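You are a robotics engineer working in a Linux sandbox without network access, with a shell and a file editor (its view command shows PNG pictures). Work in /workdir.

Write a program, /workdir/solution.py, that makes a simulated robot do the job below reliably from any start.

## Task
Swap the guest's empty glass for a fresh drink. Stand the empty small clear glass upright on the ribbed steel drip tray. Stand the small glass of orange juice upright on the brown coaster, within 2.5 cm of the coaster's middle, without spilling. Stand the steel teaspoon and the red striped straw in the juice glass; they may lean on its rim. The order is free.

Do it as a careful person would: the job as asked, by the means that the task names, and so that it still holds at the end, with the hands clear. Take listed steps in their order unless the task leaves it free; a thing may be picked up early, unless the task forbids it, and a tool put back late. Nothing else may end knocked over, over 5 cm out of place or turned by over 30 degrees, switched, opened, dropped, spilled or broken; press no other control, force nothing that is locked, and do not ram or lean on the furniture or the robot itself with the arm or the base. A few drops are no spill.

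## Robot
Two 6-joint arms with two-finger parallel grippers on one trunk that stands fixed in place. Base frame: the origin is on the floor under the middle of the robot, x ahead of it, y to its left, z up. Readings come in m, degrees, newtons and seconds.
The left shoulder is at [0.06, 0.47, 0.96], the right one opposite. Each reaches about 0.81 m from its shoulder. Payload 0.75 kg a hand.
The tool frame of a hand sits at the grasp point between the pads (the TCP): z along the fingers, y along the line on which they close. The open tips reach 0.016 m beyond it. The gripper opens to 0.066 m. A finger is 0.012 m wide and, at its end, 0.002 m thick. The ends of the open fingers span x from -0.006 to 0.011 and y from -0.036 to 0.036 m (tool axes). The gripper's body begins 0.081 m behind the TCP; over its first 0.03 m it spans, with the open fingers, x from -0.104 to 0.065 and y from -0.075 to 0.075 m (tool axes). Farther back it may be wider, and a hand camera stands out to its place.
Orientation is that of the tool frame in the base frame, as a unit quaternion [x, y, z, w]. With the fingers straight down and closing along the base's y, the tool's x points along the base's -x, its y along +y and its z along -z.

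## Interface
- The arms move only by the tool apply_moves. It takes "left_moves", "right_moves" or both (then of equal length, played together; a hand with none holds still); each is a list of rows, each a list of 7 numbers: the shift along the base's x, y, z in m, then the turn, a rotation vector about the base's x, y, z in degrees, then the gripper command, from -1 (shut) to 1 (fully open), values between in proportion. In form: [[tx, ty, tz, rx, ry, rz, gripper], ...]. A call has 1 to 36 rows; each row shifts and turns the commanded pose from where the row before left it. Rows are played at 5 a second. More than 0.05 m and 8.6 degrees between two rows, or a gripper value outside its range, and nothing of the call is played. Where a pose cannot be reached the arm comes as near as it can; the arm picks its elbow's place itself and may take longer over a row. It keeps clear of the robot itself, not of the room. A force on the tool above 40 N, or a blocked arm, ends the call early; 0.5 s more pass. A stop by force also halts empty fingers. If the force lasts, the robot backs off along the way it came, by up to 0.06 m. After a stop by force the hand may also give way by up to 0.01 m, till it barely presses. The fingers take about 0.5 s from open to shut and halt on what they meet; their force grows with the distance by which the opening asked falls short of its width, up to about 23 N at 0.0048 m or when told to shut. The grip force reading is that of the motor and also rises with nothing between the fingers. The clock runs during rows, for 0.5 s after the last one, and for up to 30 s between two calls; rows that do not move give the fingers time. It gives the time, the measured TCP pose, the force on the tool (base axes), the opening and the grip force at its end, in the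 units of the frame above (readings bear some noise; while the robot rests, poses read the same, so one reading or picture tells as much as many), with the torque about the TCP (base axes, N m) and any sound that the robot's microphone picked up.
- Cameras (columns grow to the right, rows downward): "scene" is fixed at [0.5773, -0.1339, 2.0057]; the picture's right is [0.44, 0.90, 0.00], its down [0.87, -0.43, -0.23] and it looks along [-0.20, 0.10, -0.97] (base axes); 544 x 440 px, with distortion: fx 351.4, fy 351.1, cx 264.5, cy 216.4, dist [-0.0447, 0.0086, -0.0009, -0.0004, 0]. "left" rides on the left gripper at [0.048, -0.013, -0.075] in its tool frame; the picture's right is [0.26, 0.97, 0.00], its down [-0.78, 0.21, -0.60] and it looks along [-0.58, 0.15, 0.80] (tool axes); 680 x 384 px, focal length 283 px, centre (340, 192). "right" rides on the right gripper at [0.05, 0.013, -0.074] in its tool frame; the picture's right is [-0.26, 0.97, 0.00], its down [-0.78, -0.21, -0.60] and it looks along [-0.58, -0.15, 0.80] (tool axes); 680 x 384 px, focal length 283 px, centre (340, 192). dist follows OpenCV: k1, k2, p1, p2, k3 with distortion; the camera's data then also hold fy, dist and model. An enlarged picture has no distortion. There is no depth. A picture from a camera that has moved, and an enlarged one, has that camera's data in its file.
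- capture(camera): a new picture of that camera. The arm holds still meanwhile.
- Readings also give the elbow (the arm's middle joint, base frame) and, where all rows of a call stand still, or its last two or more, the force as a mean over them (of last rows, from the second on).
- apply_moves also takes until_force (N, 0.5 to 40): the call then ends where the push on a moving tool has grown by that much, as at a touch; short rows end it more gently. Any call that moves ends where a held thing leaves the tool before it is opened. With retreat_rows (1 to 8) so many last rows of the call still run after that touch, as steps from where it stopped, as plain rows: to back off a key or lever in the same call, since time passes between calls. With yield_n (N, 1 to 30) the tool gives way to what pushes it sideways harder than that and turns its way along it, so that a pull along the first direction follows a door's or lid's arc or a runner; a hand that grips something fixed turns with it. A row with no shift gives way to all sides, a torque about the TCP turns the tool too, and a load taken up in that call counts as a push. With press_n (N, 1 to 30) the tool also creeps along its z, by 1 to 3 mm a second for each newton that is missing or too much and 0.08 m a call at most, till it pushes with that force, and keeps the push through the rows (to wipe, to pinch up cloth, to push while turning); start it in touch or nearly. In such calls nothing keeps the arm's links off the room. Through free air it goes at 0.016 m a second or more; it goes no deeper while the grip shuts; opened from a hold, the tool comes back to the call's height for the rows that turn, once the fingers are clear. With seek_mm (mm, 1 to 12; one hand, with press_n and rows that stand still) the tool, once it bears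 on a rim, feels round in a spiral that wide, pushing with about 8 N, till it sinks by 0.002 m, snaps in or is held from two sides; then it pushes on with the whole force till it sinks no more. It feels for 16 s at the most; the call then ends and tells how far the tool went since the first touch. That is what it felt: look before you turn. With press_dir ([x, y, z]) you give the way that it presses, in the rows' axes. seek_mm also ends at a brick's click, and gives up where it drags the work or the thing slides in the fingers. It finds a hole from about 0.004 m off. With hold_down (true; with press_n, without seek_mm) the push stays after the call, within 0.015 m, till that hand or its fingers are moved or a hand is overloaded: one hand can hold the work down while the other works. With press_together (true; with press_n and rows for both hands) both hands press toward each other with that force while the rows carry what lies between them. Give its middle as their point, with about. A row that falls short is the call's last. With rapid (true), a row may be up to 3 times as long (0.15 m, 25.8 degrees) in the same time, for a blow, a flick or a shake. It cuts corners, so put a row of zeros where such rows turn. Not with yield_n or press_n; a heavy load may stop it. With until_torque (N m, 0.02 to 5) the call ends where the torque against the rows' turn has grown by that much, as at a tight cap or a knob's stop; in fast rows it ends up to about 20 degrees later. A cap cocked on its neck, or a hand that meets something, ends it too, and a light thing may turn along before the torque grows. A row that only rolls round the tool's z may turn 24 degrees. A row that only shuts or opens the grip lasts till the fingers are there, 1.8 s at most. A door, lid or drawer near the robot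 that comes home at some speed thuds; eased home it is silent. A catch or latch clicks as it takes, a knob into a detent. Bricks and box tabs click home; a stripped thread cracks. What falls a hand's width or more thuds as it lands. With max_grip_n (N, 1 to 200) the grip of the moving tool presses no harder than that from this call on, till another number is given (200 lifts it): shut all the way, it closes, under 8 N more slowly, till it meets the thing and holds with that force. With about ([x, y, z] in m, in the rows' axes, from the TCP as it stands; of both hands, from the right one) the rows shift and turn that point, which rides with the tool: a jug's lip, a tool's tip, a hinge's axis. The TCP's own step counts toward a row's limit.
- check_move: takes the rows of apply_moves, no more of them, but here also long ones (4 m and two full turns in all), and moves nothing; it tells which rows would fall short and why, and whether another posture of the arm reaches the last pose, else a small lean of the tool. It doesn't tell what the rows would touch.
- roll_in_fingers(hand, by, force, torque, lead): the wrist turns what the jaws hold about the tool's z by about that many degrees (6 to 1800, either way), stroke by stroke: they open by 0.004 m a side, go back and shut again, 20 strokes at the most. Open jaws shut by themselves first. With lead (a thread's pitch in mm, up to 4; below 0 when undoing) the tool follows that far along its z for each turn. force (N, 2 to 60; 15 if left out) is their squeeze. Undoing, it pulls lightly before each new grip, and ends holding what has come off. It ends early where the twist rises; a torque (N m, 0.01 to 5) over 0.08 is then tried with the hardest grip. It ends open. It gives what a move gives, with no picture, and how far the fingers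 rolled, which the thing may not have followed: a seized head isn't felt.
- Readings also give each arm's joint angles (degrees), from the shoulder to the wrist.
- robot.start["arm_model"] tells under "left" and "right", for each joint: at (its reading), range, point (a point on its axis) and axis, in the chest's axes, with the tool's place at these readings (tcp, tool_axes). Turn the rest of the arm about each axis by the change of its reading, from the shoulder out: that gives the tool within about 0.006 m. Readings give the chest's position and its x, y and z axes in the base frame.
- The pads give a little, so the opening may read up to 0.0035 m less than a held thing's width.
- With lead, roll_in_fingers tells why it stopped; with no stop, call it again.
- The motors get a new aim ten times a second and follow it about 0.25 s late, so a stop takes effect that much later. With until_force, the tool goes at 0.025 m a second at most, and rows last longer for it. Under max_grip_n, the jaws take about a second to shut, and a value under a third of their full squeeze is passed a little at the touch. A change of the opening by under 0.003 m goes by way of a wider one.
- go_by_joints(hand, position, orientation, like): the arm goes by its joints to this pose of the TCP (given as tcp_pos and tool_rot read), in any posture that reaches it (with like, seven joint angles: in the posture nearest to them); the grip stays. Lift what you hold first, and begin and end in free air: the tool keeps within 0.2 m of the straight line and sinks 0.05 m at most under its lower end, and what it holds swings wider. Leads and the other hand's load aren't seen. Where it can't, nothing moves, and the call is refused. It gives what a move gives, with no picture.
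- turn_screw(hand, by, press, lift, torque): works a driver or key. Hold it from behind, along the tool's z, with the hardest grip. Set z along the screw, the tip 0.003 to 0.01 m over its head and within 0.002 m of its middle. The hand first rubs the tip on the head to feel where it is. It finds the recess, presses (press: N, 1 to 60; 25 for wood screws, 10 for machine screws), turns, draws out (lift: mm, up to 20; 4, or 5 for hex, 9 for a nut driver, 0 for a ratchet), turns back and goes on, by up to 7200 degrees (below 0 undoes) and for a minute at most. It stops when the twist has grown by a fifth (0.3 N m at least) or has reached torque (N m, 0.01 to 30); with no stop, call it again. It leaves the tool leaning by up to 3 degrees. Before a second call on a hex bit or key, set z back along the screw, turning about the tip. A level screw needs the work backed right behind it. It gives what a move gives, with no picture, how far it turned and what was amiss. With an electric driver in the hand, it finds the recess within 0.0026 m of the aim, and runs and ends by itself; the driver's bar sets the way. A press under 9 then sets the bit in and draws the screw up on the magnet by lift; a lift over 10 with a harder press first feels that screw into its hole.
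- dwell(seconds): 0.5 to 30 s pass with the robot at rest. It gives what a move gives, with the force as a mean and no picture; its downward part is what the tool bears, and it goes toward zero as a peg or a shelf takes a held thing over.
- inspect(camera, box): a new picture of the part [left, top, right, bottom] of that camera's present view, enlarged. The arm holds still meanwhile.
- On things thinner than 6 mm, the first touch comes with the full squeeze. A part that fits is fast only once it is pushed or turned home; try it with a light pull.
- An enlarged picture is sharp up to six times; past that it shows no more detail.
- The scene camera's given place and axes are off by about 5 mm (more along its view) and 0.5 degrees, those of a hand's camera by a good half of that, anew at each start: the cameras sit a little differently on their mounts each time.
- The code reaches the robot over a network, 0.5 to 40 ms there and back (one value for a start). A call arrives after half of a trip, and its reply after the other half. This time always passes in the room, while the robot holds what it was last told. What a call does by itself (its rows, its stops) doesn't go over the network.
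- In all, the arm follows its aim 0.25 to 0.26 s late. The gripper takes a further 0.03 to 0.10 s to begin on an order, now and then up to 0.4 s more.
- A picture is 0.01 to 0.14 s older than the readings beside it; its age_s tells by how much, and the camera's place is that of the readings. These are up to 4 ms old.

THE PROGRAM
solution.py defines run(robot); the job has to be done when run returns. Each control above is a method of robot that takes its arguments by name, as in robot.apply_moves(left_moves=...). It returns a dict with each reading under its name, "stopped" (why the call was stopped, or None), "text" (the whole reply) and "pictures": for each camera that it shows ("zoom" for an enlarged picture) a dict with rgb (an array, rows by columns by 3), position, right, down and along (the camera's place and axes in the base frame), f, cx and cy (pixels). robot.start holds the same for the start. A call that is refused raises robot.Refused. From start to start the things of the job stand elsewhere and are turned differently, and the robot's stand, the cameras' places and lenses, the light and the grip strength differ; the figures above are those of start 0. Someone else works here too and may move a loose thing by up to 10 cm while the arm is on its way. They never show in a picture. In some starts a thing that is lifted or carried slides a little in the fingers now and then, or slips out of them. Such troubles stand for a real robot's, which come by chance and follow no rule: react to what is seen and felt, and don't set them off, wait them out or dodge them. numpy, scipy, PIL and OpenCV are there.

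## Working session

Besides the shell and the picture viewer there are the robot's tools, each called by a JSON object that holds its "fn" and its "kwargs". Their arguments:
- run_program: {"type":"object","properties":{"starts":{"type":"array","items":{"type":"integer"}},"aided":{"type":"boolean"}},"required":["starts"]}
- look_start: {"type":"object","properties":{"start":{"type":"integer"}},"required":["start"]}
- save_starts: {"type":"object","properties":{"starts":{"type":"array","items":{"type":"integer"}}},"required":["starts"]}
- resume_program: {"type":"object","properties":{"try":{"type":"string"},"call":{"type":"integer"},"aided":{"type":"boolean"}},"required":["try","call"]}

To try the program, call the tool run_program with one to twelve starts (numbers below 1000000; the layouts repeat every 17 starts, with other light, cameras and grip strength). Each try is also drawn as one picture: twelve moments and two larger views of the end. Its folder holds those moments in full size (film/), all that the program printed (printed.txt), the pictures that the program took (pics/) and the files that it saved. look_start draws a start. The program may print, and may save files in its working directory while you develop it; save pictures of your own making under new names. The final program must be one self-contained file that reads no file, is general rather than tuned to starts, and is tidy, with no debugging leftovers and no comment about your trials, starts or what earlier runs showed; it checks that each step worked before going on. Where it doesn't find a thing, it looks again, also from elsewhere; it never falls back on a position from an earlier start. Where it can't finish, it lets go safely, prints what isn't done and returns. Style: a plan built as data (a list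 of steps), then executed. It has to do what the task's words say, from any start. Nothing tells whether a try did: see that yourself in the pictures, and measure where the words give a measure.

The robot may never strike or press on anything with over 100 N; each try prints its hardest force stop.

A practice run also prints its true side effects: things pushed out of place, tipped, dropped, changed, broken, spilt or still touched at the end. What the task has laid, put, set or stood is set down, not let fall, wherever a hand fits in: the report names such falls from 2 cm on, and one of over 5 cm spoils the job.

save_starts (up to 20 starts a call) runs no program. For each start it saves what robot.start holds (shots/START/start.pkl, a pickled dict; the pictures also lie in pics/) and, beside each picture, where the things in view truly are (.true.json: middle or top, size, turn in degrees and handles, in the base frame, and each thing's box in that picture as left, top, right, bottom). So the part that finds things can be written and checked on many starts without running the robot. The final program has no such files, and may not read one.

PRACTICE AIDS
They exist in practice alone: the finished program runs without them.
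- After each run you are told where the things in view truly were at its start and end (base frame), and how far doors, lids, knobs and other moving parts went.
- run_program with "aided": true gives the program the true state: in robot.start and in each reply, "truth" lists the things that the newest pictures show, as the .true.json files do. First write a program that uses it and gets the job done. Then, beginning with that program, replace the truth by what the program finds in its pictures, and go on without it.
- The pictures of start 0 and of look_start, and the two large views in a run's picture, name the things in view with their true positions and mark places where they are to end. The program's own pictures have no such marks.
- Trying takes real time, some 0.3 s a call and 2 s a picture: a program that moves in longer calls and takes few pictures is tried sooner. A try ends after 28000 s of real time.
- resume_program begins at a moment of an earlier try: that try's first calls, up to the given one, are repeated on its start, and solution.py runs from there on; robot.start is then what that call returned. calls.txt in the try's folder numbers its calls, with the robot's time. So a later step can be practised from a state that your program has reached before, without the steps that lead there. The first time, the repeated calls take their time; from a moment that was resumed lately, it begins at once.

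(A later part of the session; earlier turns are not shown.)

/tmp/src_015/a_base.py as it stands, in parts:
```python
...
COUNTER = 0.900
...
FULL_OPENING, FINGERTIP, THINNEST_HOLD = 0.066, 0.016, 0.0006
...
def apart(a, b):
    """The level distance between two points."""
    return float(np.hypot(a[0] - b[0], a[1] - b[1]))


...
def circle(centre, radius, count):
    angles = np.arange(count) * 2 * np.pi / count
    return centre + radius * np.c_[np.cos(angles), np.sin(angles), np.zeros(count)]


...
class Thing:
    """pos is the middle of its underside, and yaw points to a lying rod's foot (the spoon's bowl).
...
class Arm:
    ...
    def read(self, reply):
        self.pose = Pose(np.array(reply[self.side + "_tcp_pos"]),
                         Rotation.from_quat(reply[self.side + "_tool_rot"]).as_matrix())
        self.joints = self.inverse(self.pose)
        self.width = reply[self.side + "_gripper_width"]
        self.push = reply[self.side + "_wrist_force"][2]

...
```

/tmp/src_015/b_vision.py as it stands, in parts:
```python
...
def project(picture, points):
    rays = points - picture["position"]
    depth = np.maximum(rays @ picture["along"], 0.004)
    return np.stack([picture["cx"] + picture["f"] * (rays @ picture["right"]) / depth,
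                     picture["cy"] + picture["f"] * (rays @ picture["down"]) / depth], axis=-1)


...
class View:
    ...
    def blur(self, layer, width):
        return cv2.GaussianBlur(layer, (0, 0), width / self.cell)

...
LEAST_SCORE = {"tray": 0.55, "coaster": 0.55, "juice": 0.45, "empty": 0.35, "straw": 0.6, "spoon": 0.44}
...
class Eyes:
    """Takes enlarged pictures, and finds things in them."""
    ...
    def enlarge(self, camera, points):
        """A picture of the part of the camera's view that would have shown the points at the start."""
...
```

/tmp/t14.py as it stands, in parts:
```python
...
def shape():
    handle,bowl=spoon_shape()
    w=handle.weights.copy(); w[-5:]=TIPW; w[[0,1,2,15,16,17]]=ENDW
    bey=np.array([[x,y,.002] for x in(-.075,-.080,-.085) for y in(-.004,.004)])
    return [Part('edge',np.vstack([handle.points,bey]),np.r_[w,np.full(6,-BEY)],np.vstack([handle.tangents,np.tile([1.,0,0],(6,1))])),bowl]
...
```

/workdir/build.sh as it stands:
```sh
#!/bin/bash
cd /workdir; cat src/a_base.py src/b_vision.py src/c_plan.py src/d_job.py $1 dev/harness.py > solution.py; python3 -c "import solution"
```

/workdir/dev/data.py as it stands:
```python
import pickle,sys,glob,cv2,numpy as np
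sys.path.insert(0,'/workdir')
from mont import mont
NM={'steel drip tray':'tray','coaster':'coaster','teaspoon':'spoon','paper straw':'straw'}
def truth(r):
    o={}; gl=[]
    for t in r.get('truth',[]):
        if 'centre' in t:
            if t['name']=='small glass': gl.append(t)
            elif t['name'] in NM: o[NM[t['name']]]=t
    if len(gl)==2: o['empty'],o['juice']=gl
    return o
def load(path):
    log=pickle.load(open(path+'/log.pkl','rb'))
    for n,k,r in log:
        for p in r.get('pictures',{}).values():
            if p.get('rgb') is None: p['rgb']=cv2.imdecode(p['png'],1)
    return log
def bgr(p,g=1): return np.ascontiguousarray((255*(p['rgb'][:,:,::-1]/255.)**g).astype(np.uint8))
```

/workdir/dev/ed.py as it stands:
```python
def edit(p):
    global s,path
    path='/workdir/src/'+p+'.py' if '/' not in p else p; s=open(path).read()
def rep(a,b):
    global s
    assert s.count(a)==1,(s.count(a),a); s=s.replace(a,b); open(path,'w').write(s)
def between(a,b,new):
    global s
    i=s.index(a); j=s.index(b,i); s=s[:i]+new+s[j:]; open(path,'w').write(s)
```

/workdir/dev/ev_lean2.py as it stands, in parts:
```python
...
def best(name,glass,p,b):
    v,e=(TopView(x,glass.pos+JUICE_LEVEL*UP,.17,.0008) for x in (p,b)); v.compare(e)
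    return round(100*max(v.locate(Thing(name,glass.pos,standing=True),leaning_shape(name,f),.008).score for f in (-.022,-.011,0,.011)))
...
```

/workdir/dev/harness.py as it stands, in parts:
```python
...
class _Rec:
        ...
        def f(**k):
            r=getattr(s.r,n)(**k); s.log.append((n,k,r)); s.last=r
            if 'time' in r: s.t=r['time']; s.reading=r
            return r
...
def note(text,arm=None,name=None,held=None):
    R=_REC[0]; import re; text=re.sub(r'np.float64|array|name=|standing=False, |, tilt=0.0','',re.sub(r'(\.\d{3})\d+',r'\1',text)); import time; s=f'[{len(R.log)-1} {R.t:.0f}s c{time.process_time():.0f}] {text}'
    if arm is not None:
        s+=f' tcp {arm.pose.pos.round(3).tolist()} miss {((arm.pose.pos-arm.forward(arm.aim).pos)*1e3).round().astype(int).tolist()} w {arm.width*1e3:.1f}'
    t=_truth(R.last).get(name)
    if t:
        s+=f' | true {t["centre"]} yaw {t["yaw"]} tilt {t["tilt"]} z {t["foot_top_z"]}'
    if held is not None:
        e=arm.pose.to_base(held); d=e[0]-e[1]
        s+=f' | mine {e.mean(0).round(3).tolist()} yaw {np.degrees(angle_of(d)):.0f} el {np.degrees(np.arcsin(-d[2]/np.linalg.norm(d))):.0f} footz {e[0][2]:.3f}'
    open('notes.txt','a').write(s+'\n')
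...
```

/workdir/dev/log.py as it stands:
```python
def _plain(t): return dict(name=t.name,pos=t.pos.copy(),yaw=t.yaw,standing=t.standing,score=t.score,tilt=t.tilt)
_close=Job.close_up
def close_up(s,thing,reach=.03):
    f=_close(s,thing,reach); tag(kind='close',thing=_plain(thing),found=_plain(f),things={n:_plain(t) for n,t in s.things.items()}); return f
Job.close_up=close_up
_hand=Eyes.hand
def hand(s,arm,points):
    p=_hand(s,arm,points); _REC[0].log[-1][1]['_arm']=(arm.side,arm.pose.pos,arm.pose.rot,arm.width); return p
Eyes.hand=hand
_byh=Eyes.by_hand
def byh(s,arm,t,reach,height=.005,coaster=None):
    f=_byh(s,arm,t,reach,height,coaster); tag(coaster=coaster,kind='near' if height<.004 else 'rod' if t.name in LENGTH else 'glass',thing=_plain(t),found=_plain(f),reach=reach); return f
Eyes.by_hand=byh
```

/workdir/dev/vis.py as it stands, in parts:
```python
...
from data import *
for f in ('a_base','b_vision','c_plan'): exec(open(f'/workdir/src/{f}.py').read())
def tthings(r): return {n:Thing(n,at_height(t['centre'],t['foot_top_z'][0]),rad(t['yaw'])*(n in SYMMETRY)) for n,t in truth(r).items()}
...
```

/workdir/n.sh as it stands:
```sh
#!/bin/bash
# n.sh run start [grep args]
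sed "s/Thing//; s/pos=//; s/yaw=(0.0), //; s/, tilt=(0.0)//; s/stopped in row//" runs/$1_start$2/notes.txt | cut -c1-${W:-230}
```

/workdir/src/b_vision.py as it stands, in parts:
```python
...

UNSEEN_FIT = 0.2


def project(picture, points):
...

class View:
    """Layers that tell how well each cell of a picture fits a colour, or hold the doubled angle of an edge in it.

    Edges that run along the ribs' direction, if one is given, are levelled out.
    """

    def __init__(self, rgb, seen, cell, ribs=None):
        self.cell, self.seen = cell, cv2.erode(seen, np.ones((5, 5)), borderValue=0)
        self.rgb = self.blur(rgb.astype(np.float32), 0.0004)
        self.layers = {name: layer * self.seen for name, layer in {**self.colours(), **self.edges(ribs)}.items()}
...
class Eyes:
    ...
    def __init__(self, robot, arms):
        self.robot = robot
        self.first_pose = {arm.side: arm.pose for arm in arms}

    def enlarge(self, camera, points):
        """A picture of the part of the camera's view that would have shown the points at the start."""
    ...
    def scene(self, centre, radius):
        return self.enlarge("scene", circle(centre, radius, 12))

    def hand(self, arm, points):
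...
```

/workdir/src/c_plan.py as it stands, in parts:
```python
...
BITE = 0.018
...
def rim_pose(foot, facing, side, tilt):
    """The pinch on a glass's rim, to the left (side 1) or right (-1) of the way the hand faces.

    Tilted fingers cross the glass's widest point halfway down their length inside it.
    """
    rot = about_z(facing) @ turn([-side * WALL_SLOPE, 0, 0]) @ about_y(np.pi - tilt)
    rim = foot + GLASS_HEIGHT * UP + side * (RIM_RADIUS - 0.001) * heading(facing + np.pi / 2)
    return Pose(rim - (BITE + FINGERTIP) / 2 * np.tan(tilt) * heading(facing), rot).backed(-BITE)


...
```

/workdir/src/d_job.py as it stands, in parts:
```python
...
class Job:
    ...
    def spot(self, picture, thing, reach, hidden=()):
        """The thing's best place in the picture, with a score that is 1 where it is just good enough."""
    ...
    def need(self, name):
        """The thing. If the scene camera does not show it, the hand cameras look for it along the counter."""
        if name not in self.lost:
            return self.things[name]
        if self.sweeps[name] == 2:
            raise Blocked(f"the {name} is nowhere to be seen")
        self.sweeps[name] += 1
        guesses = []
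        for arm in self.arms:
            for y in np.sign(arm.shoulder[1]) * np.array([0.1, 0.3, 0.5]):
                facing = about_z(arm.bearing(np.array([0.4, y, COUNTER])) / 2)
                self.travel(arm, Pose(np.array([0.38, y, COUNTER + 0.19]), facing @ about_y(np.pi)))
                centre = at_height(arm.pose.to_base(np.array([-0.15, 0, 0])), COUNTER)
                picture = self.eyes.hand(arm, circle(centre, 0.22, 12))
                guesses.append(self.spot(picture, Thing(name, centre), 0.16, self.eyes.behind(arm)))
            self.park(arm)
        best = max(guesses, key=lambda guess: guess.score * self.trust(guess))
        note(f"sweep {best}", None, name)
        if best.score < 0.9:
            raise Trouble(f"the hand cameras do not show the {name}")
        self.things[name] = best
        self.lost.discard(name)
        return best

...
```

View /tmp/o.png

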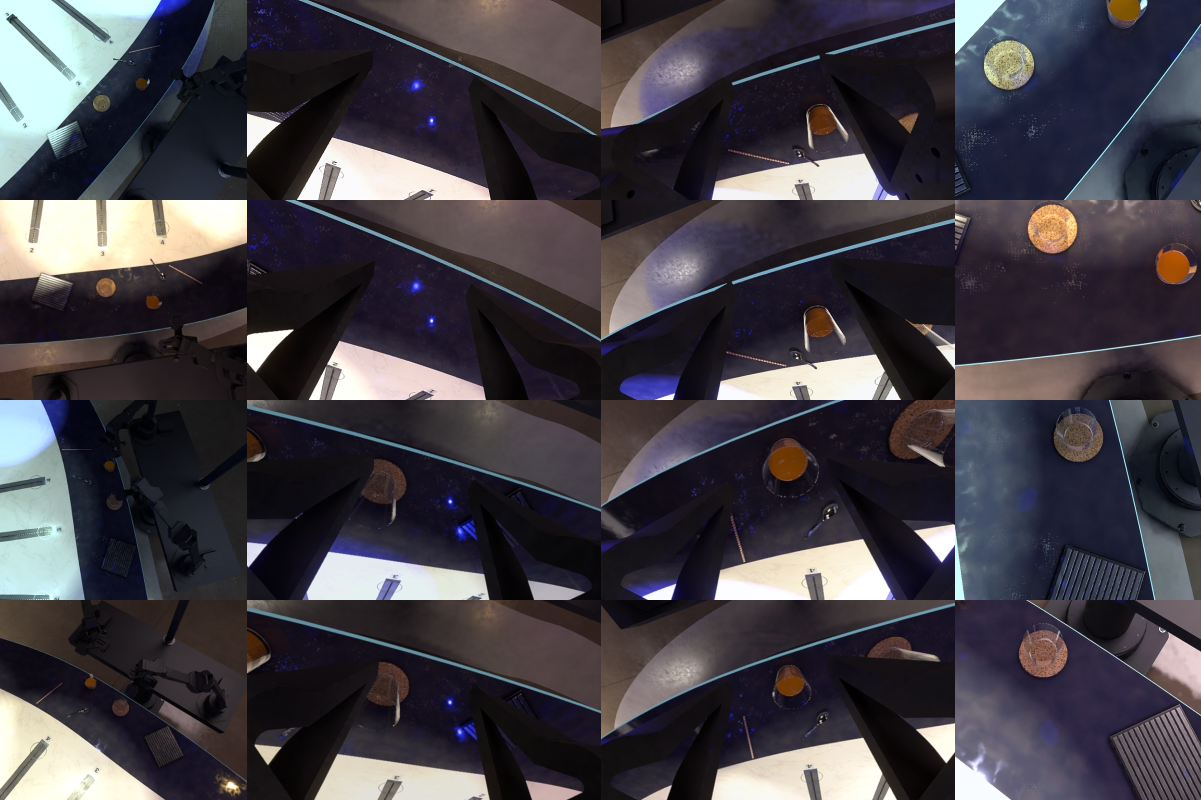

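```bash
cd /workdir; cat > /tmp/c4.py <<'E'
exec(open('/workdir/dev/vis.py').read())
D=pickle.load(open('/tmp/first.pkl','rb')); R=[]
for e in D:
    for ci,c in enumerate(('scene','left','right')):
        p=e['whole'][c]; im=cv2.imdecode(p['png'],1).astype(np.float32)
        pts=np.array([[x,y,.9] for x in np.arange(.38,.62,.01) for y in np.arange(-.45,.5,.01)])
        q=project(p,pts); ok=(q>0).all(1)&(q<np.array(im.shape[1::-1])-1).all(1); q=q[ok].astype(int)
        v=cv2.GaussianBlur(im,(0,0),1.5)[q[:,1],q[:,0]]; v=v[v.sum(1)>np.percentile(v.sum(1),35 if ci else 0)]; m=np.median(v,0)+4
        g=im.mean(2); hp=g-cv2.GaussianBlur(g,(0,0),1); noise=np.median(abs(hp[g<80]))
        gr=np.hypot(*np.gradient(g)); gb=np.hypot(*np.gradient(cv2.GaussianBlur(g,(0,0),2)))
        R.append([e['start'],ci,m.mean(),m[1]/m[0],m[2]/m[0],noise,np.percentile(gr,99.7)/np.percentile(gb,99.7)])
R=np.array(R); np.set_printoptions(precision=2,suppress=True,linewidth=200)
for ci in range(3):
    A=R[R[:,1]==ci]; print('cam',ci,' bright g/r b/r noise sharp')
    for q in (0,3,25,50,75,97,100): print('  ',q,np.percentile(A[:,2:],q,axis=0))
    for j in (3,4): print('   ext',j,[(int(a[0]),round(a[3],2),round(a[4],2)) for a in A[np.argsort(A[:,j])][np.r_[:3,-4:0]]])
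E
python3 /tmp/c4.py | sed 's/np.float64//g'
```

```text
cam 0  bright g/r b/r noise sharp
   0 [15.85  0.68  0.95  0.48  2.15]
   3 [17.38  0.73  1.    0.48  2.2 ]
   25 [21.01  0.77  1.11  0.5   2.45]
   50 [23.51  0.79  1.16  0.51  2.68]
   75 [25.64  0.81  1.29  0.54  2.9 ]
   97 [31.56  0.85  1.5   0.6   3.24]
   100 [40.86  1.13  2.04  0.68  3.5 ]
   ext 3 [(123, (0.68), (1.07)), (113, (0.7), (0.97)), (129, (0.72), (1.03)), (118, (0.84), (1.37)), (148, (0.85), (1.24)), (76, (1.09), (1.98)), (146, (1.13), (2.04))]
   ext 4 [(36, (0.74), (0.95)), (134, (0.75), (0.96)), (113, (0.7), (0.97)), (130, (0.81), (1.47)), (133, (0.81), (1.63)), (76, (1.09), (1.98)), (146, (1.13), (2.04))]
cam 1  bright g/r b/r noise sharp
   0 [18.66  0.77  0.87  0.44  1.78]
   3 [22.75  0.77  0.89  0.46  1.85]
   25 [29.93  0.81  1.17  0.48  2.27]
   50 [34.06  0.83  1.27  0.49  2.52]
   75 [37.78  0.85  1.38  0.52  2.83]
   97 [45.67  0.91  1.54  0.58  3.56]
   100 [49.83  0.94  1.58  0.61  3.62]
   ext 3 [(36, (0.77), (1.25)), (115, (0.77), (1.28)), (133, (0.77), (1.2)), (148, (0.91), (1.52)), (109, (0.92), (1.35)), (41, (0.93), (1.44)), (131, (0.94), (1.31))]
   ext 4 [(95, (0.81), (0.87)), (129, (0.79), (0.87)), (61, (0.82), (0.88)), (54, (0.89), (1.54)), (81, (0.84), (1.55)), (37, (0.88), (1.56)), (76, (0.89), (1.58))]
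cam 2  bright g/r b/r noise sharp
   0 [20.56  0.74  1.01  0.45  1.88]
   3 [22.61  0.77  1.06  0.45  1.97]
   25 [29.43  0.8   1.17  0.48  2.3 ]
   50 [31.81  0.83  1.25  0.49  2.56]
   75 [34.66  0.85  1.32  0.51  2.77]
   97 [40.37  0.87  1.42  0.57  3.36]
   100 [46.13  0.88  1.62  0.62  3.62]
   ext 3 [(103, (0.74), (1.03)), (151, (0.76), (1.16)), (48, (0.77), (1.07)), (42, (0.87), (1.41)), (41, (0.88), (1.27)), (34, (0.88), (1.16)), (55, (0.88), (1.15))]
   ext 4 [(123, (0.82), (1.01)), (103, (0.74), (1.03)), (115, (0.82), (1.04)), (42, (0.87), (1.41)), (125, (0.8), (1.43)), (37, (0.81), (1.45)), (64, (0.84), (1.62))]
```

```bash
cd /workdir; python3 - <<'E'
exec(open('/workdir/dev/ed.py').read())
edit('b_vision')
rep('''UNSEEN_FIT = 0.2
''','''UNSEEN_FIT = 0.2
COUNTER_TINT = np.array([1.0, 0.79, 1.16])
''')
rep('''class View:
''','''def colour_balance(picture):
    """The gains for red, green and blue that take a camera's colour cast out of its picture of the counter."""
    points = np.array(list(product(np.arange(0.38, 0.62, 0.01), np.arange(-0.45, 0.5, 0.01), [COUNTER])))
    columns, rows = project(picture, points).astype(int).clip(0, np.array(picture["rgb"].shape[1::-1]) - 1).T
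    colour = np.median(cv2.blur(picture["rgb"].astype(np.float32), (5, 5))[rows, columns], axis=0) + 4
    return (COUNTER_TINT * colour[0] / colour).astype(np.float32)


class View:
''')
rep('''        self.first_pose = {arm.side: arm.pose for arm in arms}
''','''        self.first_pose = {arm.side: arm.pose for arm in arms}
        self.balance = colour_balance(robot.start["pictures"]["scene"])
''')
rep('''        return self.enlarge("scene", circle(centre, radius, 12))
''','''        picture = self.enlarge("scene", circle(centre, radius, 12))
        return {**picture, "rgb": picture["rgb"] * self.balance}
''')
E
cat > dev/ev_colour.py <<'E'
exec(open('/workdir/dev/vis.py').read())
from multiprocessing import Pool
cv2.setNumThreads(1)
D=pickle.load(open('/tmp/first.pkl','rb'))
TILES=[np.array([x,y,COUNTER]) for x in (0.44,0.64) for y in np.linspace(-0.5,0.5,6)]
CASTS=[(1,1,1),(1.25,.95,.7),(1,1.25,.9),(1.1,.8,1.15),(.7,1,1.25)]
def one(a):
    e,cast,bal=a; f=lambda p:{**p,'rgb':(cv2.imdecode(p['png'],1)*np.array(cast,np.float32)).clip(0,255)}
    g=colour_balance(f(e['whole']['scene'])) if bal else np.float32(1); out=[]
    if len(e['pics'])<12: return None
    pics=[f(p) for i,p in e['pics'][:12]]
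    for p in pics: p['rgb']=p['rgb']*g
    for name in ('coaster','juice'):
        tr=np.array(e['T'][name]['centre']); good=bad=0
        for c,p in zip(TILES,pics):
            s=Eyes.spot(p,Thing(name,c),.11); sc=s.score/LEAST_SCORE[name]
            if apart(s.pos,tr)<.025: good=max(good,sc)
            elif apart(s.pos,tr)>.06: bad=max(bad,sc)
        out+=[good,bad]
    return [e['start'],*out]
if __name__=='__main__':
  np.set_printoptions(precision=2,suppress=True,linewidth=200)
  with Pool(2) as P:
    for cast,bal,sub in [(CASTS[0],0,1),(CASTS[0],1,1)]+[(c,1,6) for c in CASTS[1:]]:
        R=np.array([r for r in P.map(one,[(e,cast,bal) for e in D[::sub] if sub==1 or e['start'] not in (76,146)]) if r])
        print(cast,bal,len(R),'coaster low',[(int(r[0]),round(float(r[1]),2)) for r in R[np.argsort(R[:,1])][:4]],'false',R[:,2].max().round(2),'| juice low',[(int(r[0]),round(float(r[3]),2)) for r in R[np.argsort(R[:,3])][:4]],'false',R[:,4].max().round(2),flush=True)
E
OMP_NUM_THREADS=1 timeout 570 python3 dev/ev_colour.py
```

```text
(1, 1, 1) 0 94 coaster low [(146, 0.2), (76, 1.73), (148, 1.75), (131, 1.78)] false 0.77 | juice low [(102, 1.44), (72, 1.49), (148, 1.52), (146, 1.63)] false 0.54
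(1, 1, 1) 1 94 coaster low [(131, 1.75), (148, 1.75), (149, 1.77), (133, 1.79)] false 0.78 | juice low [(102, 1.43), (72, 1.48), (148, 1.52), (100, 1.65)] false 0.54
(1.25, 0.95, 0.7) 1 16 coaster low [(54, 1.89), (98, 1.9), (71, 1.91), (52, 1.95)] false 0.76 | juice low [(54, 1.76), (52, 1.77), (44, 1.82), (127, 1.83)] false 0.48
(1, 1.25, 0.9) 1 16 coaster low [(54, 1.91), (52, 1.93), (71, 1.95), (36, 1.98)] false 0.77 | juice low [(54, 1.74), (52, 1.76), (44, 1.81), (127, 1.81)] false 0.48
(1.1, 0.8, 1.15) 1 16 coaster low [(54, 1.89), (52, 1.94), (71, 1.94), (98, 1.97)] false 0.76 | juice low [(54, 1.74), (52, 1.76), (44, 1.81), (127, 1.81)] false 0.48
(0.7, 1, 1.25) 1 16 coaster low [(52, 1.89), (54, 1.9), (113, 1.95), (36, 1.96)] false 0.75 | juice low [(54, 1.73), (52, 1.75), (44, 1.79), (127, 1.79)] false 0.48
```

{"fn": "save_starts", "kwargs": {"starts": [1000,1001,1002,1003,1004,1005,1006,1007,1008,1009,1010,1011,1012,1013,1014,1015,1016,1017,1018,1019]}}

```text
shots/1000: start.pkl, pics/000_scene.true.json, pics/000_right.true.json, pics/000_left.true.json
shots/1001: start.pkl, pics/000_scene.true.json, pics/000_right.true.json, pics/000_left.true.json
shots/1002: start.pkl, pics/000_scene.true.json, pics/000_right.true.json, pics/000_left.true.json
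shots/1003: start.pkl, pics/000_scene.true.json, pics/000_right.true.json, pics/000_left.true.json
shots/1004: start.pkl, pics/000_scene.true.json, pics/000_right.true.json, pics/000_left.true.json
shots/1005: start.pkl, pics/000_scene.true.json, pics/000_right.true.json, pics/000_left.true.json
shots/1006: start.pkl, pics/000_scene.true.json, pics/000_right.true.json, pics/000_left.true.json
shots/1007: start.pkl, pics/000_scene.true.json, pics/000_right.true.json, pics/000_left.true.json
shots/1008: start.pkl, pics/000_scene.true.json, pics/000_right.true.json, pics/000_left.true.json
shots/1009: start.pkl, pics/000_scene.true.json, pics/000_right.true.json, pics/000_left.true.json
shots/1010: start.pkl, pics/000_scene.true.json, pics/000_right.true.json, pics/000_left.true.json
shots/1011: start.pkl, pics/000_scene.true.json, pics/000_right.true.json, pics/000_left.true.json
shots/1012: start.pkl, pics/000_scene.true.json, pics/000_right.true.json, pics/000_left.true.json
shots/1013: start.pkl, pics/000_scene.true.json, pics/000_right.true.json, pics/000_left.true.json
shots/1014: start.pkl, pics/000_scene.true.json, pics/000_right.true.json, pics/000_left.true.json
shots/1015: start.pkl, pics/000_scene.true.json, pics/000_right.true.json, pics/000_left.true.json
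shots/1016: start.pkl, pics/000_scene.true.json, pics/000_right.true.json, pics/000_left.true.json
shots/1017: start.pkl, pics/000_scene.true.json, pics/000_right.true.json, pics/000_left.true.json
shots/1018: start.pkl, pics/000_scene.true.json, pics/000_right.true.json, pics/000_left.true.json
shots/1019: start.pkl, pics/000_scene.true.json, pics/000_right.true.json, pics/000_left.true.json
```

```bash
ls /workdir/shots | wc -l
```

```text
37
```

{"fn": "save_starts", "kwargs": {"starts": [1020,1021,1022,1023,1024,1025,1026,1027,1028,1029,1030,1031,1032,1033,1034,1035,1036,1037,1038,1039]}}

```text
shots/1020: start.pkl, pics/000_scene.true.json, pics/000_right.true.json, pics/000_left.true.json
shots/1021: start.pkl, pics/000_scene.true.json, pics/000_right.true.json, pics/000_left.true.json
shots/1022: start.pkl, pics/000_scene.true.json, pics/000_right.true.json, pics/000_left.true.json
shots/1023: start.pkl, pics/000_scene.true.json, pics/000_right.true.json, pics/000_left.true.json
shots/1024: start.pkl, pics/000_scene.true.json, pics/000_right.true.json, pics/000_left.true.json
shots/1025: start.pkl, pics/000_scene.true.json, pics/000_right.true.json, pics/000_left.true.json
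shots/1026: start.pkl, pics/000_scene.true.json, pics/000_right.true.json, pics/000_left.true.json
shots/1027: start.pkl, pics/000_scene.true.json, pics/000_right.true.json, pics/000_left.true.json
shots/1028: start.pkl, pics/000_scene.true.json, pics/000_right.true.json, pics/000_left.true.json
shots/1029: start.pkl, pics/000_scene.true.json, pics/000_right.true.json, pics/000_left.true.json
shots/1030: start.pkl, pics/000_scene.true.json, pics/000_right.true.json, pics/000_left.true.json
shots/1031: start.pkl, pics/000_scene.true.json, pics/000_right.true.json, pics/000_left.true.json
shots/1032: start.pkl, pics/000_scene.true.json, pics/000_right.true.json, pics/000_left.true.json
shots/1033: start.pkl, pics/000_scene.true.json, pics/000_right.true.json, pics/000_left.true.json
shots/1034: start.pkl, pics/000_scene.true.json, pics/000_right.true.json, pics/000_left.true.json
shots/1035: start.pkl, pics/000_scene.true.json, pics/000_right.true.json, pics/000_left.true.json
shots/1036: start.pkl, pics/000_scene.true.json, pics/000_right.true.json, pics/000_left.true.json
shots/1037: start.pkl, pics/000_scene.true.json, pics/000_right.true.json, pics/000_left.true.json
shots/1038: start.pkl, pics/000_scene.true.json, pics/000_right.true.json, pics/000_left.true.json
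shots/1039: start.pkl, pics/000_scene.true.json, pics/000_right.true.json, pics/000_left.true.json
```

{"fn": "save_starts", "kwargs": {"starts": [1040,1041,1042,1043,1044,1045,1046,1047,1048,1049,1050,1051,1052,1053,1054,1055,1056,1057,1058,1059]}}

```text
shots/1040: start.pkl, pics/000_scene.true.json, pics/000_right.true.json, pics/000_left.true.json
shots/1041: start.pkl, pics/000_scene.true.json, pics/000_right.true.json, pics/000_left.true.json
shots/1042: start.pkl, pics/000_scene.true.json, pics/000_right.true.json, pics/000_left.true.json
shots/1043: start.pkl, pics/000_scene.true.json, pics/000_right.true.json, pics/000_left.true.json
shots/1044: start.pkl, pics/000_scene.true.json, pics/000_right.true.json, pics/000_left.true.json
shots/1045: start.pkl, pics/000_scene.true.json, pics/000_right.true.json, pics/000_left.true.json
shots/1046: start.pkl, pics/000_scene.true.json, pics/000_right.true.json, pics/000_left.true.json
shots/1047: start.pkl, pics/000_scene.true.json, pics/000_right.true.json, pics/000_left.true.json
shots/1048: start.pkl, pics/000_scene.true.json, pics/000_right.true.json, pics/000_left.true.json
shots/1049: start.pkl, pics/000_scene.true.json, pics/000_right.true.json, pics/000_left.true.json
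shots/1050: start.pkl, pics/000_scene.true.json, pics/000_right.true.json, pics/000_left.true.json
shots/1051: start.pkl, pics/000_scene.true.json, pics/000_right.true.json, pics/000_left.true.json
shots/1052: start.pkl, pics/000_scene.true.json, pics/000_right.true.json, pics/000_left.true.json
shots/1053: start.pkl, pics/000_scene.true.json, pics/000_right.true.json, pics/000_left.true.json
shots/1054: start.pkl, pics/000_scene.true.json, pics/000_right.true.json, pics/000_left.true.json
shots/1055: start.pkl, pics/000_scene.true.json, pics/000_right.true.json, pics/000_left.true.json
shots/1056: start.pkl, pics/000_scene.true.json, pics/000_right.true.json, pics/000_left.true.json
shots/1057: start.pkl, pics/000_scene.true.json, pics/000_right.true.json, pics/000_left.true.json
shots/1058: start.pkl, pics/000_scene.true.json, pics/000_right.true.json, pics/000_left.true.json
shots/1059: start.pkl, pics/000_scene.true.json, pics/000_right.true.json, pics/000_left.true.json
```

{"fn": "save_starts", "kwargs": {"starts": [1060,1061,1062,1063,1064,1065,1066,1067,1068,1069,1070,1071,1072,1073,1074,1075,1076,1077,1078,1079]}}

```text
shots/1060: start.pkl, pics/000_scene.true.json, pics/000_right.true.json, pics/000_left.true.json
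shots/1061: start.pkl, pics/000_scene.true.json, pics/000_right.true.json, pics/000_left.true.json
shots/1062: start.pkl, pics/000_scene.true.json, pics/000_right.true.json, pics/000_left.true.json
shots/1063: start.pkl, pics/000_scene.true.json, pics/000_right.true.json, pics/000_left.true.json
shots/1064: start.pkl, pics/000_scene.true.json, pics/000_right.true.json, pics/000_left.true.json
shots/1065: start.pkl, pics/000_scene.true.json, pics/000_right.true.json, pics/000_left.true.json
shots/1066: start.pkl, pics/000_scene.true.json, pics/000_right.true.json, pics/000_left.true.json
shots/1067: start.pkl, pics/000_scene.true.json, pics/000_right.true.json, pics/000_left.true.json
shots/1068: start.pkl, pics/000_scene.true.json, pics/000_right.true.json, pics/000_left.true.json
shots/1069: start.pkl, pics/000_scene.true.json, pics/000_right.true.json, pics/000_left.true.json
shots/1070: start.pkl, pics/000_scene.true.json, pics/000_right.true.json, pics/000_left.true.json
shots/1071: start.pkl, pics/000_scene.true.json, pics/000_right.true.json, pics/000_left.true.json
shots/1072: start.pkl, pics/000_scene.true.json, pics/000_right.true.json, pics/000_left.true.json
shots/1073: start.pkl, pics/000_scene.true.json, pics/000_right.true.json, pics/000_left.true.json
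shots/1074: start.pkl, pics/000_scene.true.json, pics/000_right.true.json, pics/000_left.true.json
shots/1075: start.pkl, pics/000_scene.true.json, pics/000_right.true.json, pics/000_left.true.json
shots/1076: start.pkl, pics/000_scene.true.json, pics/000_right.true.json, pics/000_left.true.json
shots/1077: start.pkl, pics/000_scene.true.json, pics/000_right.true.json, pics/000_left.true.json
shots/1078: start.pkl, pics/000_scene.true.json, pics/000_right.true.json, pics/000_left.true.json
shots/1079: start.pkl, pics/000_scene.true.json, pics/000_right.true.json, pics/000_left.true.json
```

{"fn": "save_starts", "kwargs": {"starts": [1080,1081,1082,1083,1084,1085,1086,1087,1088,1089,1090,1091,1092,1093,1094,1095,1096,1097,1098,1099]}}

```text
shots/1080: start.pkl, pics/000_scene.true.json, pics/000_right.true.json, pics/000_left.true.json
shots/1081: start.pkl, pics/000_scene.true.json, pics/000_right.true.json, pics/000_left.true.json
shots/1082: start.pkl, pics/000_scene.true.json, pics/000_right.true.json, pics/000_left.true.json
shots/1083: start.pkl, pics/000_scene.true.json, pics/000_right.true.json, pics/000_left.true.json
shots/1084: start.pkl, pics/000_scene.true.json, pics/000_right.true.json, pics/000_left.true.json
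shots/1085: start.pkl, pics/000_scene.true.json, pics/000_right.true.json, pics/000_left.true.json
shots/1086: start.pkl, pics/000_scene.true.json, pics/000_right.true.json, pics/000_left.true.json
shots/1087: start.pkl, pics/000_scene.true.json, pics/000_right.true.json, pics/000_left.true.json
shots/1088: start.pkl, pics/000_scene.true.json, pics/000_right.true.json, pics/000_left.true.json
shots/1089: start.pkl, pics/000_scene.true.json, pics/000_right.true.json, pics/000_left.true.json
shots/1090: start.pkl, pics/000_scene.true.json, pics/000_right.true.json, pics/000_left.true.json
shots/1091: start.pkl, pics/000_scene.true.json, pics/000_right.true.json, pics/000_left.true.json
shots/1092: start.pkl, pics/000_scene.true.json, pics/000_right.true.json, pics/000_left.true.json
shots/1093: start.pkl, pics/000_scene.true.json, pics/000_right.true.json, pics/000_left.true.json
shots/1094: start.pkl, pics/000_scene.true.json, pics/000_right.true.json, pics/000_left.true.json
shots/1095: start.pkl, pics/000_scene.true.json, pics/000_right.true.json, pics/000_left.true.json
shots/1096: start.pkl, pics/000_scene.true.json, pics/000_right.true.json, pics/000_left.true.json
shots/1097: start.pkl, pics/000_scene.true.json, pics/000_right.true.json, pics/000_left.true.json
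shots/1098: start.pkl, pics/000_scene.true.json, pics/000_right.true.json, pics/000_left.true.json
shots/1099: start.pkl, pics/000_scene.true.json, pics/000_right.true.json, pics/000_left.true.json
```

```bash
cd /workdir; cat > dev/odd.py <<'E'
exec(open('/workdir/dev/vis.py').read())
import json
R=[];tiles=[]
for s in range(1000,1100):
    st=pickle.load(open(f'shots/{s}/start.pkl','rb'))
    for ci,c in enumerate(('scene','left','right')):
        p=st['pictures'][c]; im=p['rgb'].astype(np.float32)
        pts=np.array([[x,y,.9] for x in np.arange(.38,.62,.01) for y in np.arange(-.45,.5,.01)])
        q=project(p,pts); ok=(q>0).all(1)&(q<np.array(im.shape[1::-1])-1).all(1); q=q[ok].astype(int)
        v=cv2.GaussianBlur(im,(0,0),1.5)[q[:,1],q[:,0]]; v=v[v.sum(1)>np.percentile(v.sum(1),35 if ci else 0)]; m=np.median(v,0)+4
        g=im.mean(2); hp=g-cv2.GaussianBlur(g,(0,0),1); noise=np.median(abs(hp[g<80]))
        gr=np.hypot(*np.gradient(g)); gb=np.hypot(*np.gradient(cv2.GaussianBlur(g,(0,0),2)))
        R.append([s,ci,m.mean(),m[1]/m[0],m[2]/m[0],noise,np.percentile(gr,99.7)/np.percentile(gb,99.7),ok.mean(),p['f'],p['position'][2]])
        if ci==0: tiles.append(cv2.resize(p['rgb'][:,:,::-1],(124,100),interpolation=cv2.INTER_AREA))
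R=np.array(R); np.set_printoptions(precision=2,suppress=True,linewidth=200)
for ci in range(3):
    A=R[R[:,1]==ci]; print('cam',ci)
    for j,n in enumerate('bright g/r b/r noise sharp inview f z'.split(),2):
        if ci==0 or j<7: print('  ',n,'med',np.median(A[:,j]).round(2),[(int(a[0]),round(float(a[j]),2)) for a in A[np.argsort(A[:,j])][np.r_[:3,-3:0]]])
cv2.imwrite('/tmp/o.png',np.vstack([np.hstack(tiles[k:k+10]) for k in range(0,100,10)]))
E
python3 dev/odd.py
```

```text
cam 0
   bright med 24.27 [(1037, 15.82), (1015, 17.7), (1059, 17.85), (1006, 34.56), (1052, 34.98), (1065, 35.96)]
   g/r med 0.79 [(1015, 0.69), (1016, 0.69), (1004, 0.71), (1062, 0.85), (1044, 0.86), (1085, 0.87)]
   b/r med 1.19 [(1016, 0.92), (1015, 0.94), (1058, 0.96), (1091, 1.46), (1008, 1.47), (1023, 1.48)]
   noise med 0.52 [(1084, 0.48), (1033, 0.48), (1025, 0.48), (1016, 0.64), (1036, 0.65), (1065, 0.76)]
   sharp med 2.67 [(1033, 2.12), (1025, 2.18), (1057, 2.2), (1030, 3.49), (1055, 3.59), (1021, 3.72)]
   inview med 1.0 [(1050, 0.8), (1084, 0.81), (1033, 0.81), (1097, 1.0), (1098, 1.0), (1099, 1.0)]
   f med 450.6 [(1097, 362.5), (1082, 364.2), (1088, 364.8), (1055, 575.3), (1084, 575.3), (1078, 575.3)]
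   z med 2.0 [(1080, 1.87), (1046, 1.88), (1072, 1.88), (1078, 2.23), (1031, 2.27), (1018, 2.32)]
cam 1
   bright med 34.41 [(1003, 22.05), (1070, 23.74), (1084, 24.34), (1050, 43.45), (1010, 45.71), (1018, 46.03)]
   g/r med 0.83 [(1053, 0.67), (1064, 0.73), (1016, 0.76), (1017, 0.9), (1083, 0.91), (1032, 0.93)]
   b/r med 1.28 [(1053, 0.72), (1070, 0.8), (1043, 0.85), (1023, 1.55), (1091, 1.56), (1006, 1.61)]
   noise med 0.5 [(1038, 0.43), (1019, 0.45), (1008, 0.45), (1091, 0.6), (1022, 0.63), (1060, 0.68)]
   sharp med 2.55 [(1038, 1.71), (1085, 1.93), (1028, 1.97), (1084, 3.41), (1082, 3.43), (1095, 3.5)]
cam 2
   bright med 31.59 [(1001, 19.89), (1087, 21.72), (1018, 24.24), (1063, 39.01), (1075, 39.58), (1041, 46.14)]
   g/r med 0.84 [(1087, 0.78), (1038, 0.78), (1004, 0.78), (1065, 0.9), (1068, 0.9), (1027, 0.91)]
   b/r med 1.27 [(1090, 1.02), (1038, 1.03), (1094, 1.05), (1016, 1.52), (1065, 1.53), (1023, 1.59)]
   noise med 0.49 [(1087, 0.44), (1076, 0.44), (1056, 0.45), (1063, 0.59), (1041, 0.61), (1040, 0.61)]
   sharp med 2.54 [(1056, 1.82), (1013, 1.86), (1049, 1.9), (1010, 3.4), (1001, 3.48), (1003, 3.6)]
```

```bash
cd /workdir; cat > /tmp/v.py <<'E'
exec(open('/workdir/dev/vis.py').read())
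import json
out=[]
for s in range(1000,1100):
    st=pickle.load(open(f'shots/{s}/start.pkl','rb')); p=st['pictures']['scene']
    T=tthings({'truth':json.load(open(f'shots/{s%17}/pics/000_scene.true.json'))['things']})
    if len(T)<6: T={**tthings({'truth':json.load(open(f'shots/{s}/pics/000_scene.true.json'))['things']}),**T}
    sz=np.array(p['rgb'].shape[1::-1]); worst=[]
    for n,t in T.items():
        q=project(p,t.points()); worst.append((min(q.min(),(sz-q).min())/p['f']*1.1e3,n))
    out.append((round(min(worst)[0]),min(worst)[1],s,len(T),round(float(np.degrees(np.arccos(-p['along'][2])))),tuple(map(int,sz))))
print(sorted(out)[:12]); print(sorted(out,key=lambda o:-o[4])[:6]); print({o[5] for o in out})
E
python3 /tmp/v.py
```

```text
[(-22, 'tray', 1093, 6, 19, (544, 440)), (-1, 'tray', 1046, 6, 24, (544, 440)), (9, 'tray', 1044, 6, 18, (544, 440)), (9, 'tray', 1076, 6, 15, (544, 440)), (22, 'tray', 1029, 6, 15, (544, 440)), (33, 'tray', 1075, 6, 12, (544, 440)), (39, 'tray', 1035, 6, 18, (544, 440)), (39, 'tray', 1069, 6, 14, (544, 440)), (42, 'tray', 1056, 6, 17, (544, 440)), (45, 'tray', 1052, 6, 15, (544, 440)), (48, 'tray', 1022, 6, 19, (544, 440)), (59, 'tray', 1084, 6, 19, (544, 440))]
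[(121, 'tray', 1009, 6, 26, (544, 440)), (104, 'tray', 1021, 6, 25, (544, 440)), (285, 'straw', 1043, 6, 24, (544, 440)), (-1, 'tray', 1046, 6, 24, (544, 440)), (78, 'tray', 1028, 6, 23, (544, 440)), (97, 'tray', 1053, 6, 22, (544, 440))]
{(544, 440)}
```

View /tmp/o.png

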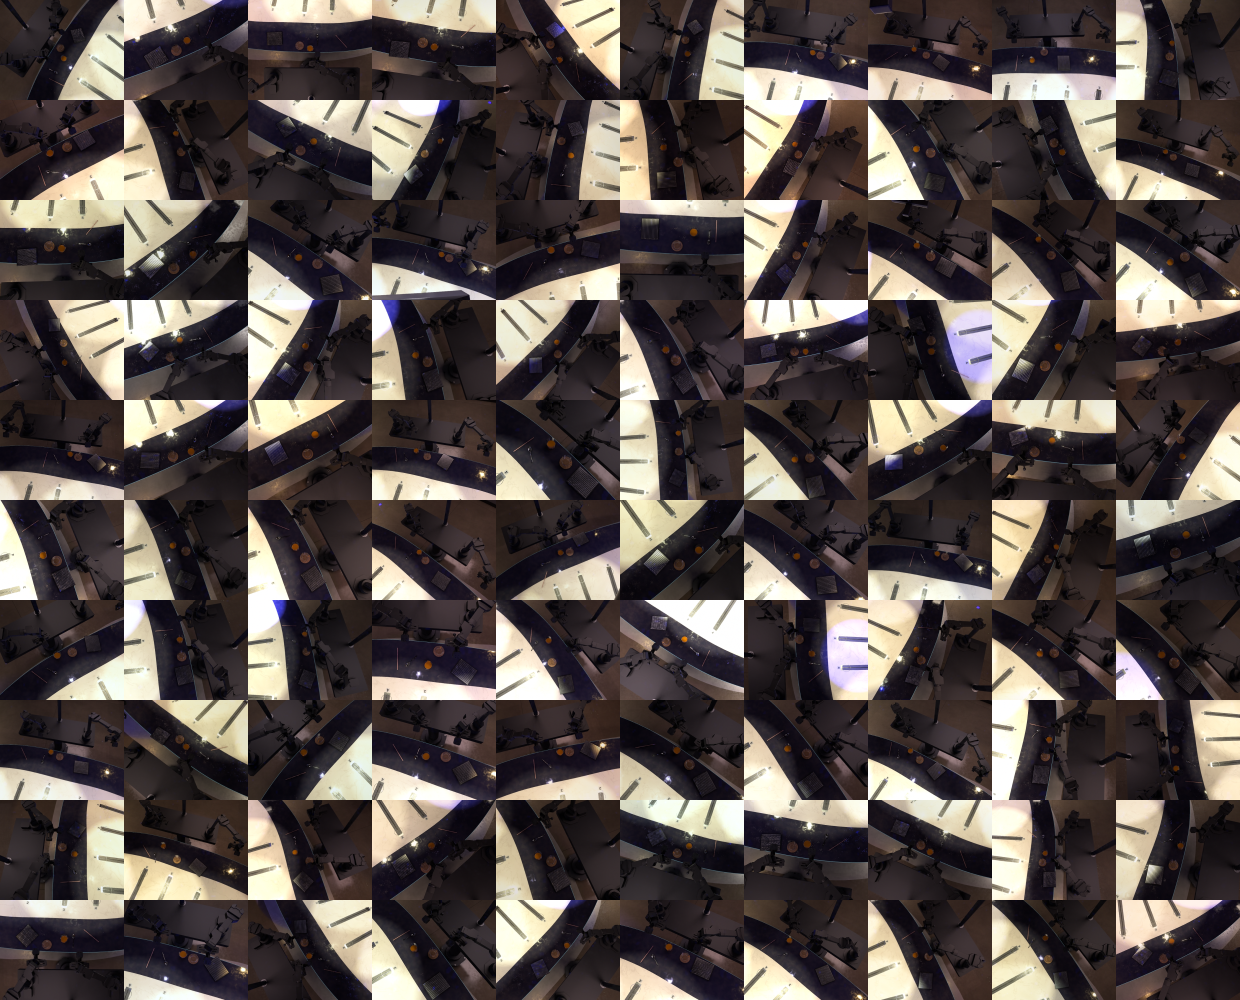

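```bash
cd /workdir; W=190 ./n.sh 018 148 | sed -n 1,22p | grep -v "straw\|spoon"; python3 - <<'E'
exec(open('/workdir/dev/ed.py').read())
edit('c_plan')
rep("    Tilted fingers cross the glass's widest point halfway down their length inside it.\n","    Tilted fingers are drawn back, so that they still bear on the glass where it is widest.\n")
rep("rim - (BITE + FINGERTIP) / 2 * np.tan(tilt)","rim - 0.4 * (BITE + FINGERTIP) * np.tan(tilt)")
edit('d_job'); rep("if best.score < 0.9:","if best.score < 0.75:")
E
./build.sh dev/log.py
```

```text
[15 10s c9] look ('tray', ([0.511, 0.306, 0.9  ]), yaw=(1.483), score=1.442, tilt=(0.0, 0.0, 0.0)) | true [0.519, 0.295, 0.905] yaw 84.0 tilt 0 z [0.9, 0.911]
[16 10s c10] look ('coaster', ([0.365, 0.127, 0.9  ]), score=1.797, tilt=(0.0, 0.0, 0.0)) | true [0.375, 0.14, 0.903] yaw -90.0 tilt 0 z [0.9, 0.906]
[17 10s c12] look ('juice', ([ 0.491, -0.043,  0.9  ]), score=1.500, tilt=(0.0, 0.0, 0.0)) | true [0.498, -0.028, 0.943] yaw -159.0 tilt 0 z [0.9, 0.985]
[21 10s c13] look ('empty', ([0.368, 0.126, 0.906]), score=2.369, tilt=(0.0, 0.0, 0.0)) | true [0.375, 0.14, 0.949] yaw -90.0 tilt 0 z [0.906, 0.991]
[23 10s c35] glass empty left side -1 tilt 10 cost 0.1
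[25 49s c37] hand ('empty', ([0.371 , 0.144, 0.912]), yaw=(4.462e-05), score=0.674, tilt=((-0.035), (0.069), 0.0)) tcp [0.363, 0.131, 1.032] miss [-1, 1, -5] w 66.0 | true [0.375, 0.14, 0.94
[27 52s c39] hand ('empty', ([0.371, 0.144, 0.912]), yaw=(0.000), score=0.645, tilt=((-0.039), (0.040), 0.0)) tcp [0.368, 0.147, 1.041] miss [1, -2, -3] w 66.0 | true [0.375, 0.14, 0.949] ya
[30 58s c39] before shut tcp [0.347, 0.12, 0.98] miss [1, -1, 0] w 45.8 | true [0.375, 0.14, 0.949] yaw -90.0 tilt 0 z [0.906, 0.991]
[31 59s c39] shut tcp [0.347, 0.119, 0.979] miss [1, -2, 0] w 3.6 | true [0.376, 0.142, 0.951] yaw -89.0 tilt 4 z [0.905, 0.997]
[32 61s c39] lifted tcp [0.35, 0.125, 1.009] miss [-1, -1, -4] w 3.6 | true [0.378, 0.149, 0.98] yaw -88.0 tilt 4 z [0.934, 1.026]
[33 62s c39] under way tcp [0.37, 0.149, 1.011] miss [0, 1, -1] w 3.6 | true [0.397, 0.174, 0.983] yaw -84.0 tilt 4 z [0.937, 1.029]
[34 64s c39] under way tcp [0.407, 0.188, 1.015] miss [0, -1, 3] w 3.6 | true [0.431, 0.216, 0.986] yaw -77.0 tilt 3 z [0.94, 1.032]
[35 65s c39] under way tcp [0.45, 0.235, 1.012] miss [0, 1, 0] w 3.6 | true [0.469, 0.267, 0.984] yaw -70.0 tilt 4 z [0.938, 1.029]
[36 66s c39] under way tcp [0.485, 0.273, 1.012] miss [0, 0, -1] w 3.6 | true [0.5, 0.307, 0.983] yaw -63.0 tilt 4 z [0.937, 1.029]
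[37 67s c39] under way tcp [0.502, 0.292, 1.013] miss [-1, 0, 0] w 3.6 | true [0.515, 0.327, 0.984] yaw -60.0 tilt 3 z [0.938, 1.03]
[37 67s c39] carried tcp [0.502, 0.292, 1.013] miss [-1, 0, 0] w 3.6 | true [0.515, 0.327, 0.984] yaw -60.0 tilt 3 z [0.938, 1.03]
[48 76s c39] open tcp [0.506, 0.292, 0.984] miss [1, 0, 2] w 39.8 | true [0.52, 0.328, 0.954] yaw -61.0 tilt 0 z [0.911, 0.996]
[51 82s c39] look ('tray', ([0.509, 0.278, 0.9  ]), yaw=(1.483), score=1.372, tilt=(0.0, 0.0, 0.0)) | true [0.519, 0.295, 0.905] yaw 84.0 tilt 0 z [0.9, 0.911]
[52 82s c40] look ('coaster', ([0.365, 0.127, 0.9  ]), score=2.001, tilt=(0.0, 0.0, 0.0)) | true [0.375, 0.14, 0.903] yaw -90.0 tilt 0 z [0.9, 0.906]
[53 82s c40] look ('juice', ([ 0.492, -0.043,  0.9  ]), score=1.522, tilt=(0.0, 0.0, 0.0)) | true [0.498, -0.028, 0.943] yaw -159.0 tilt 0 z [0.9, 0.985]
```

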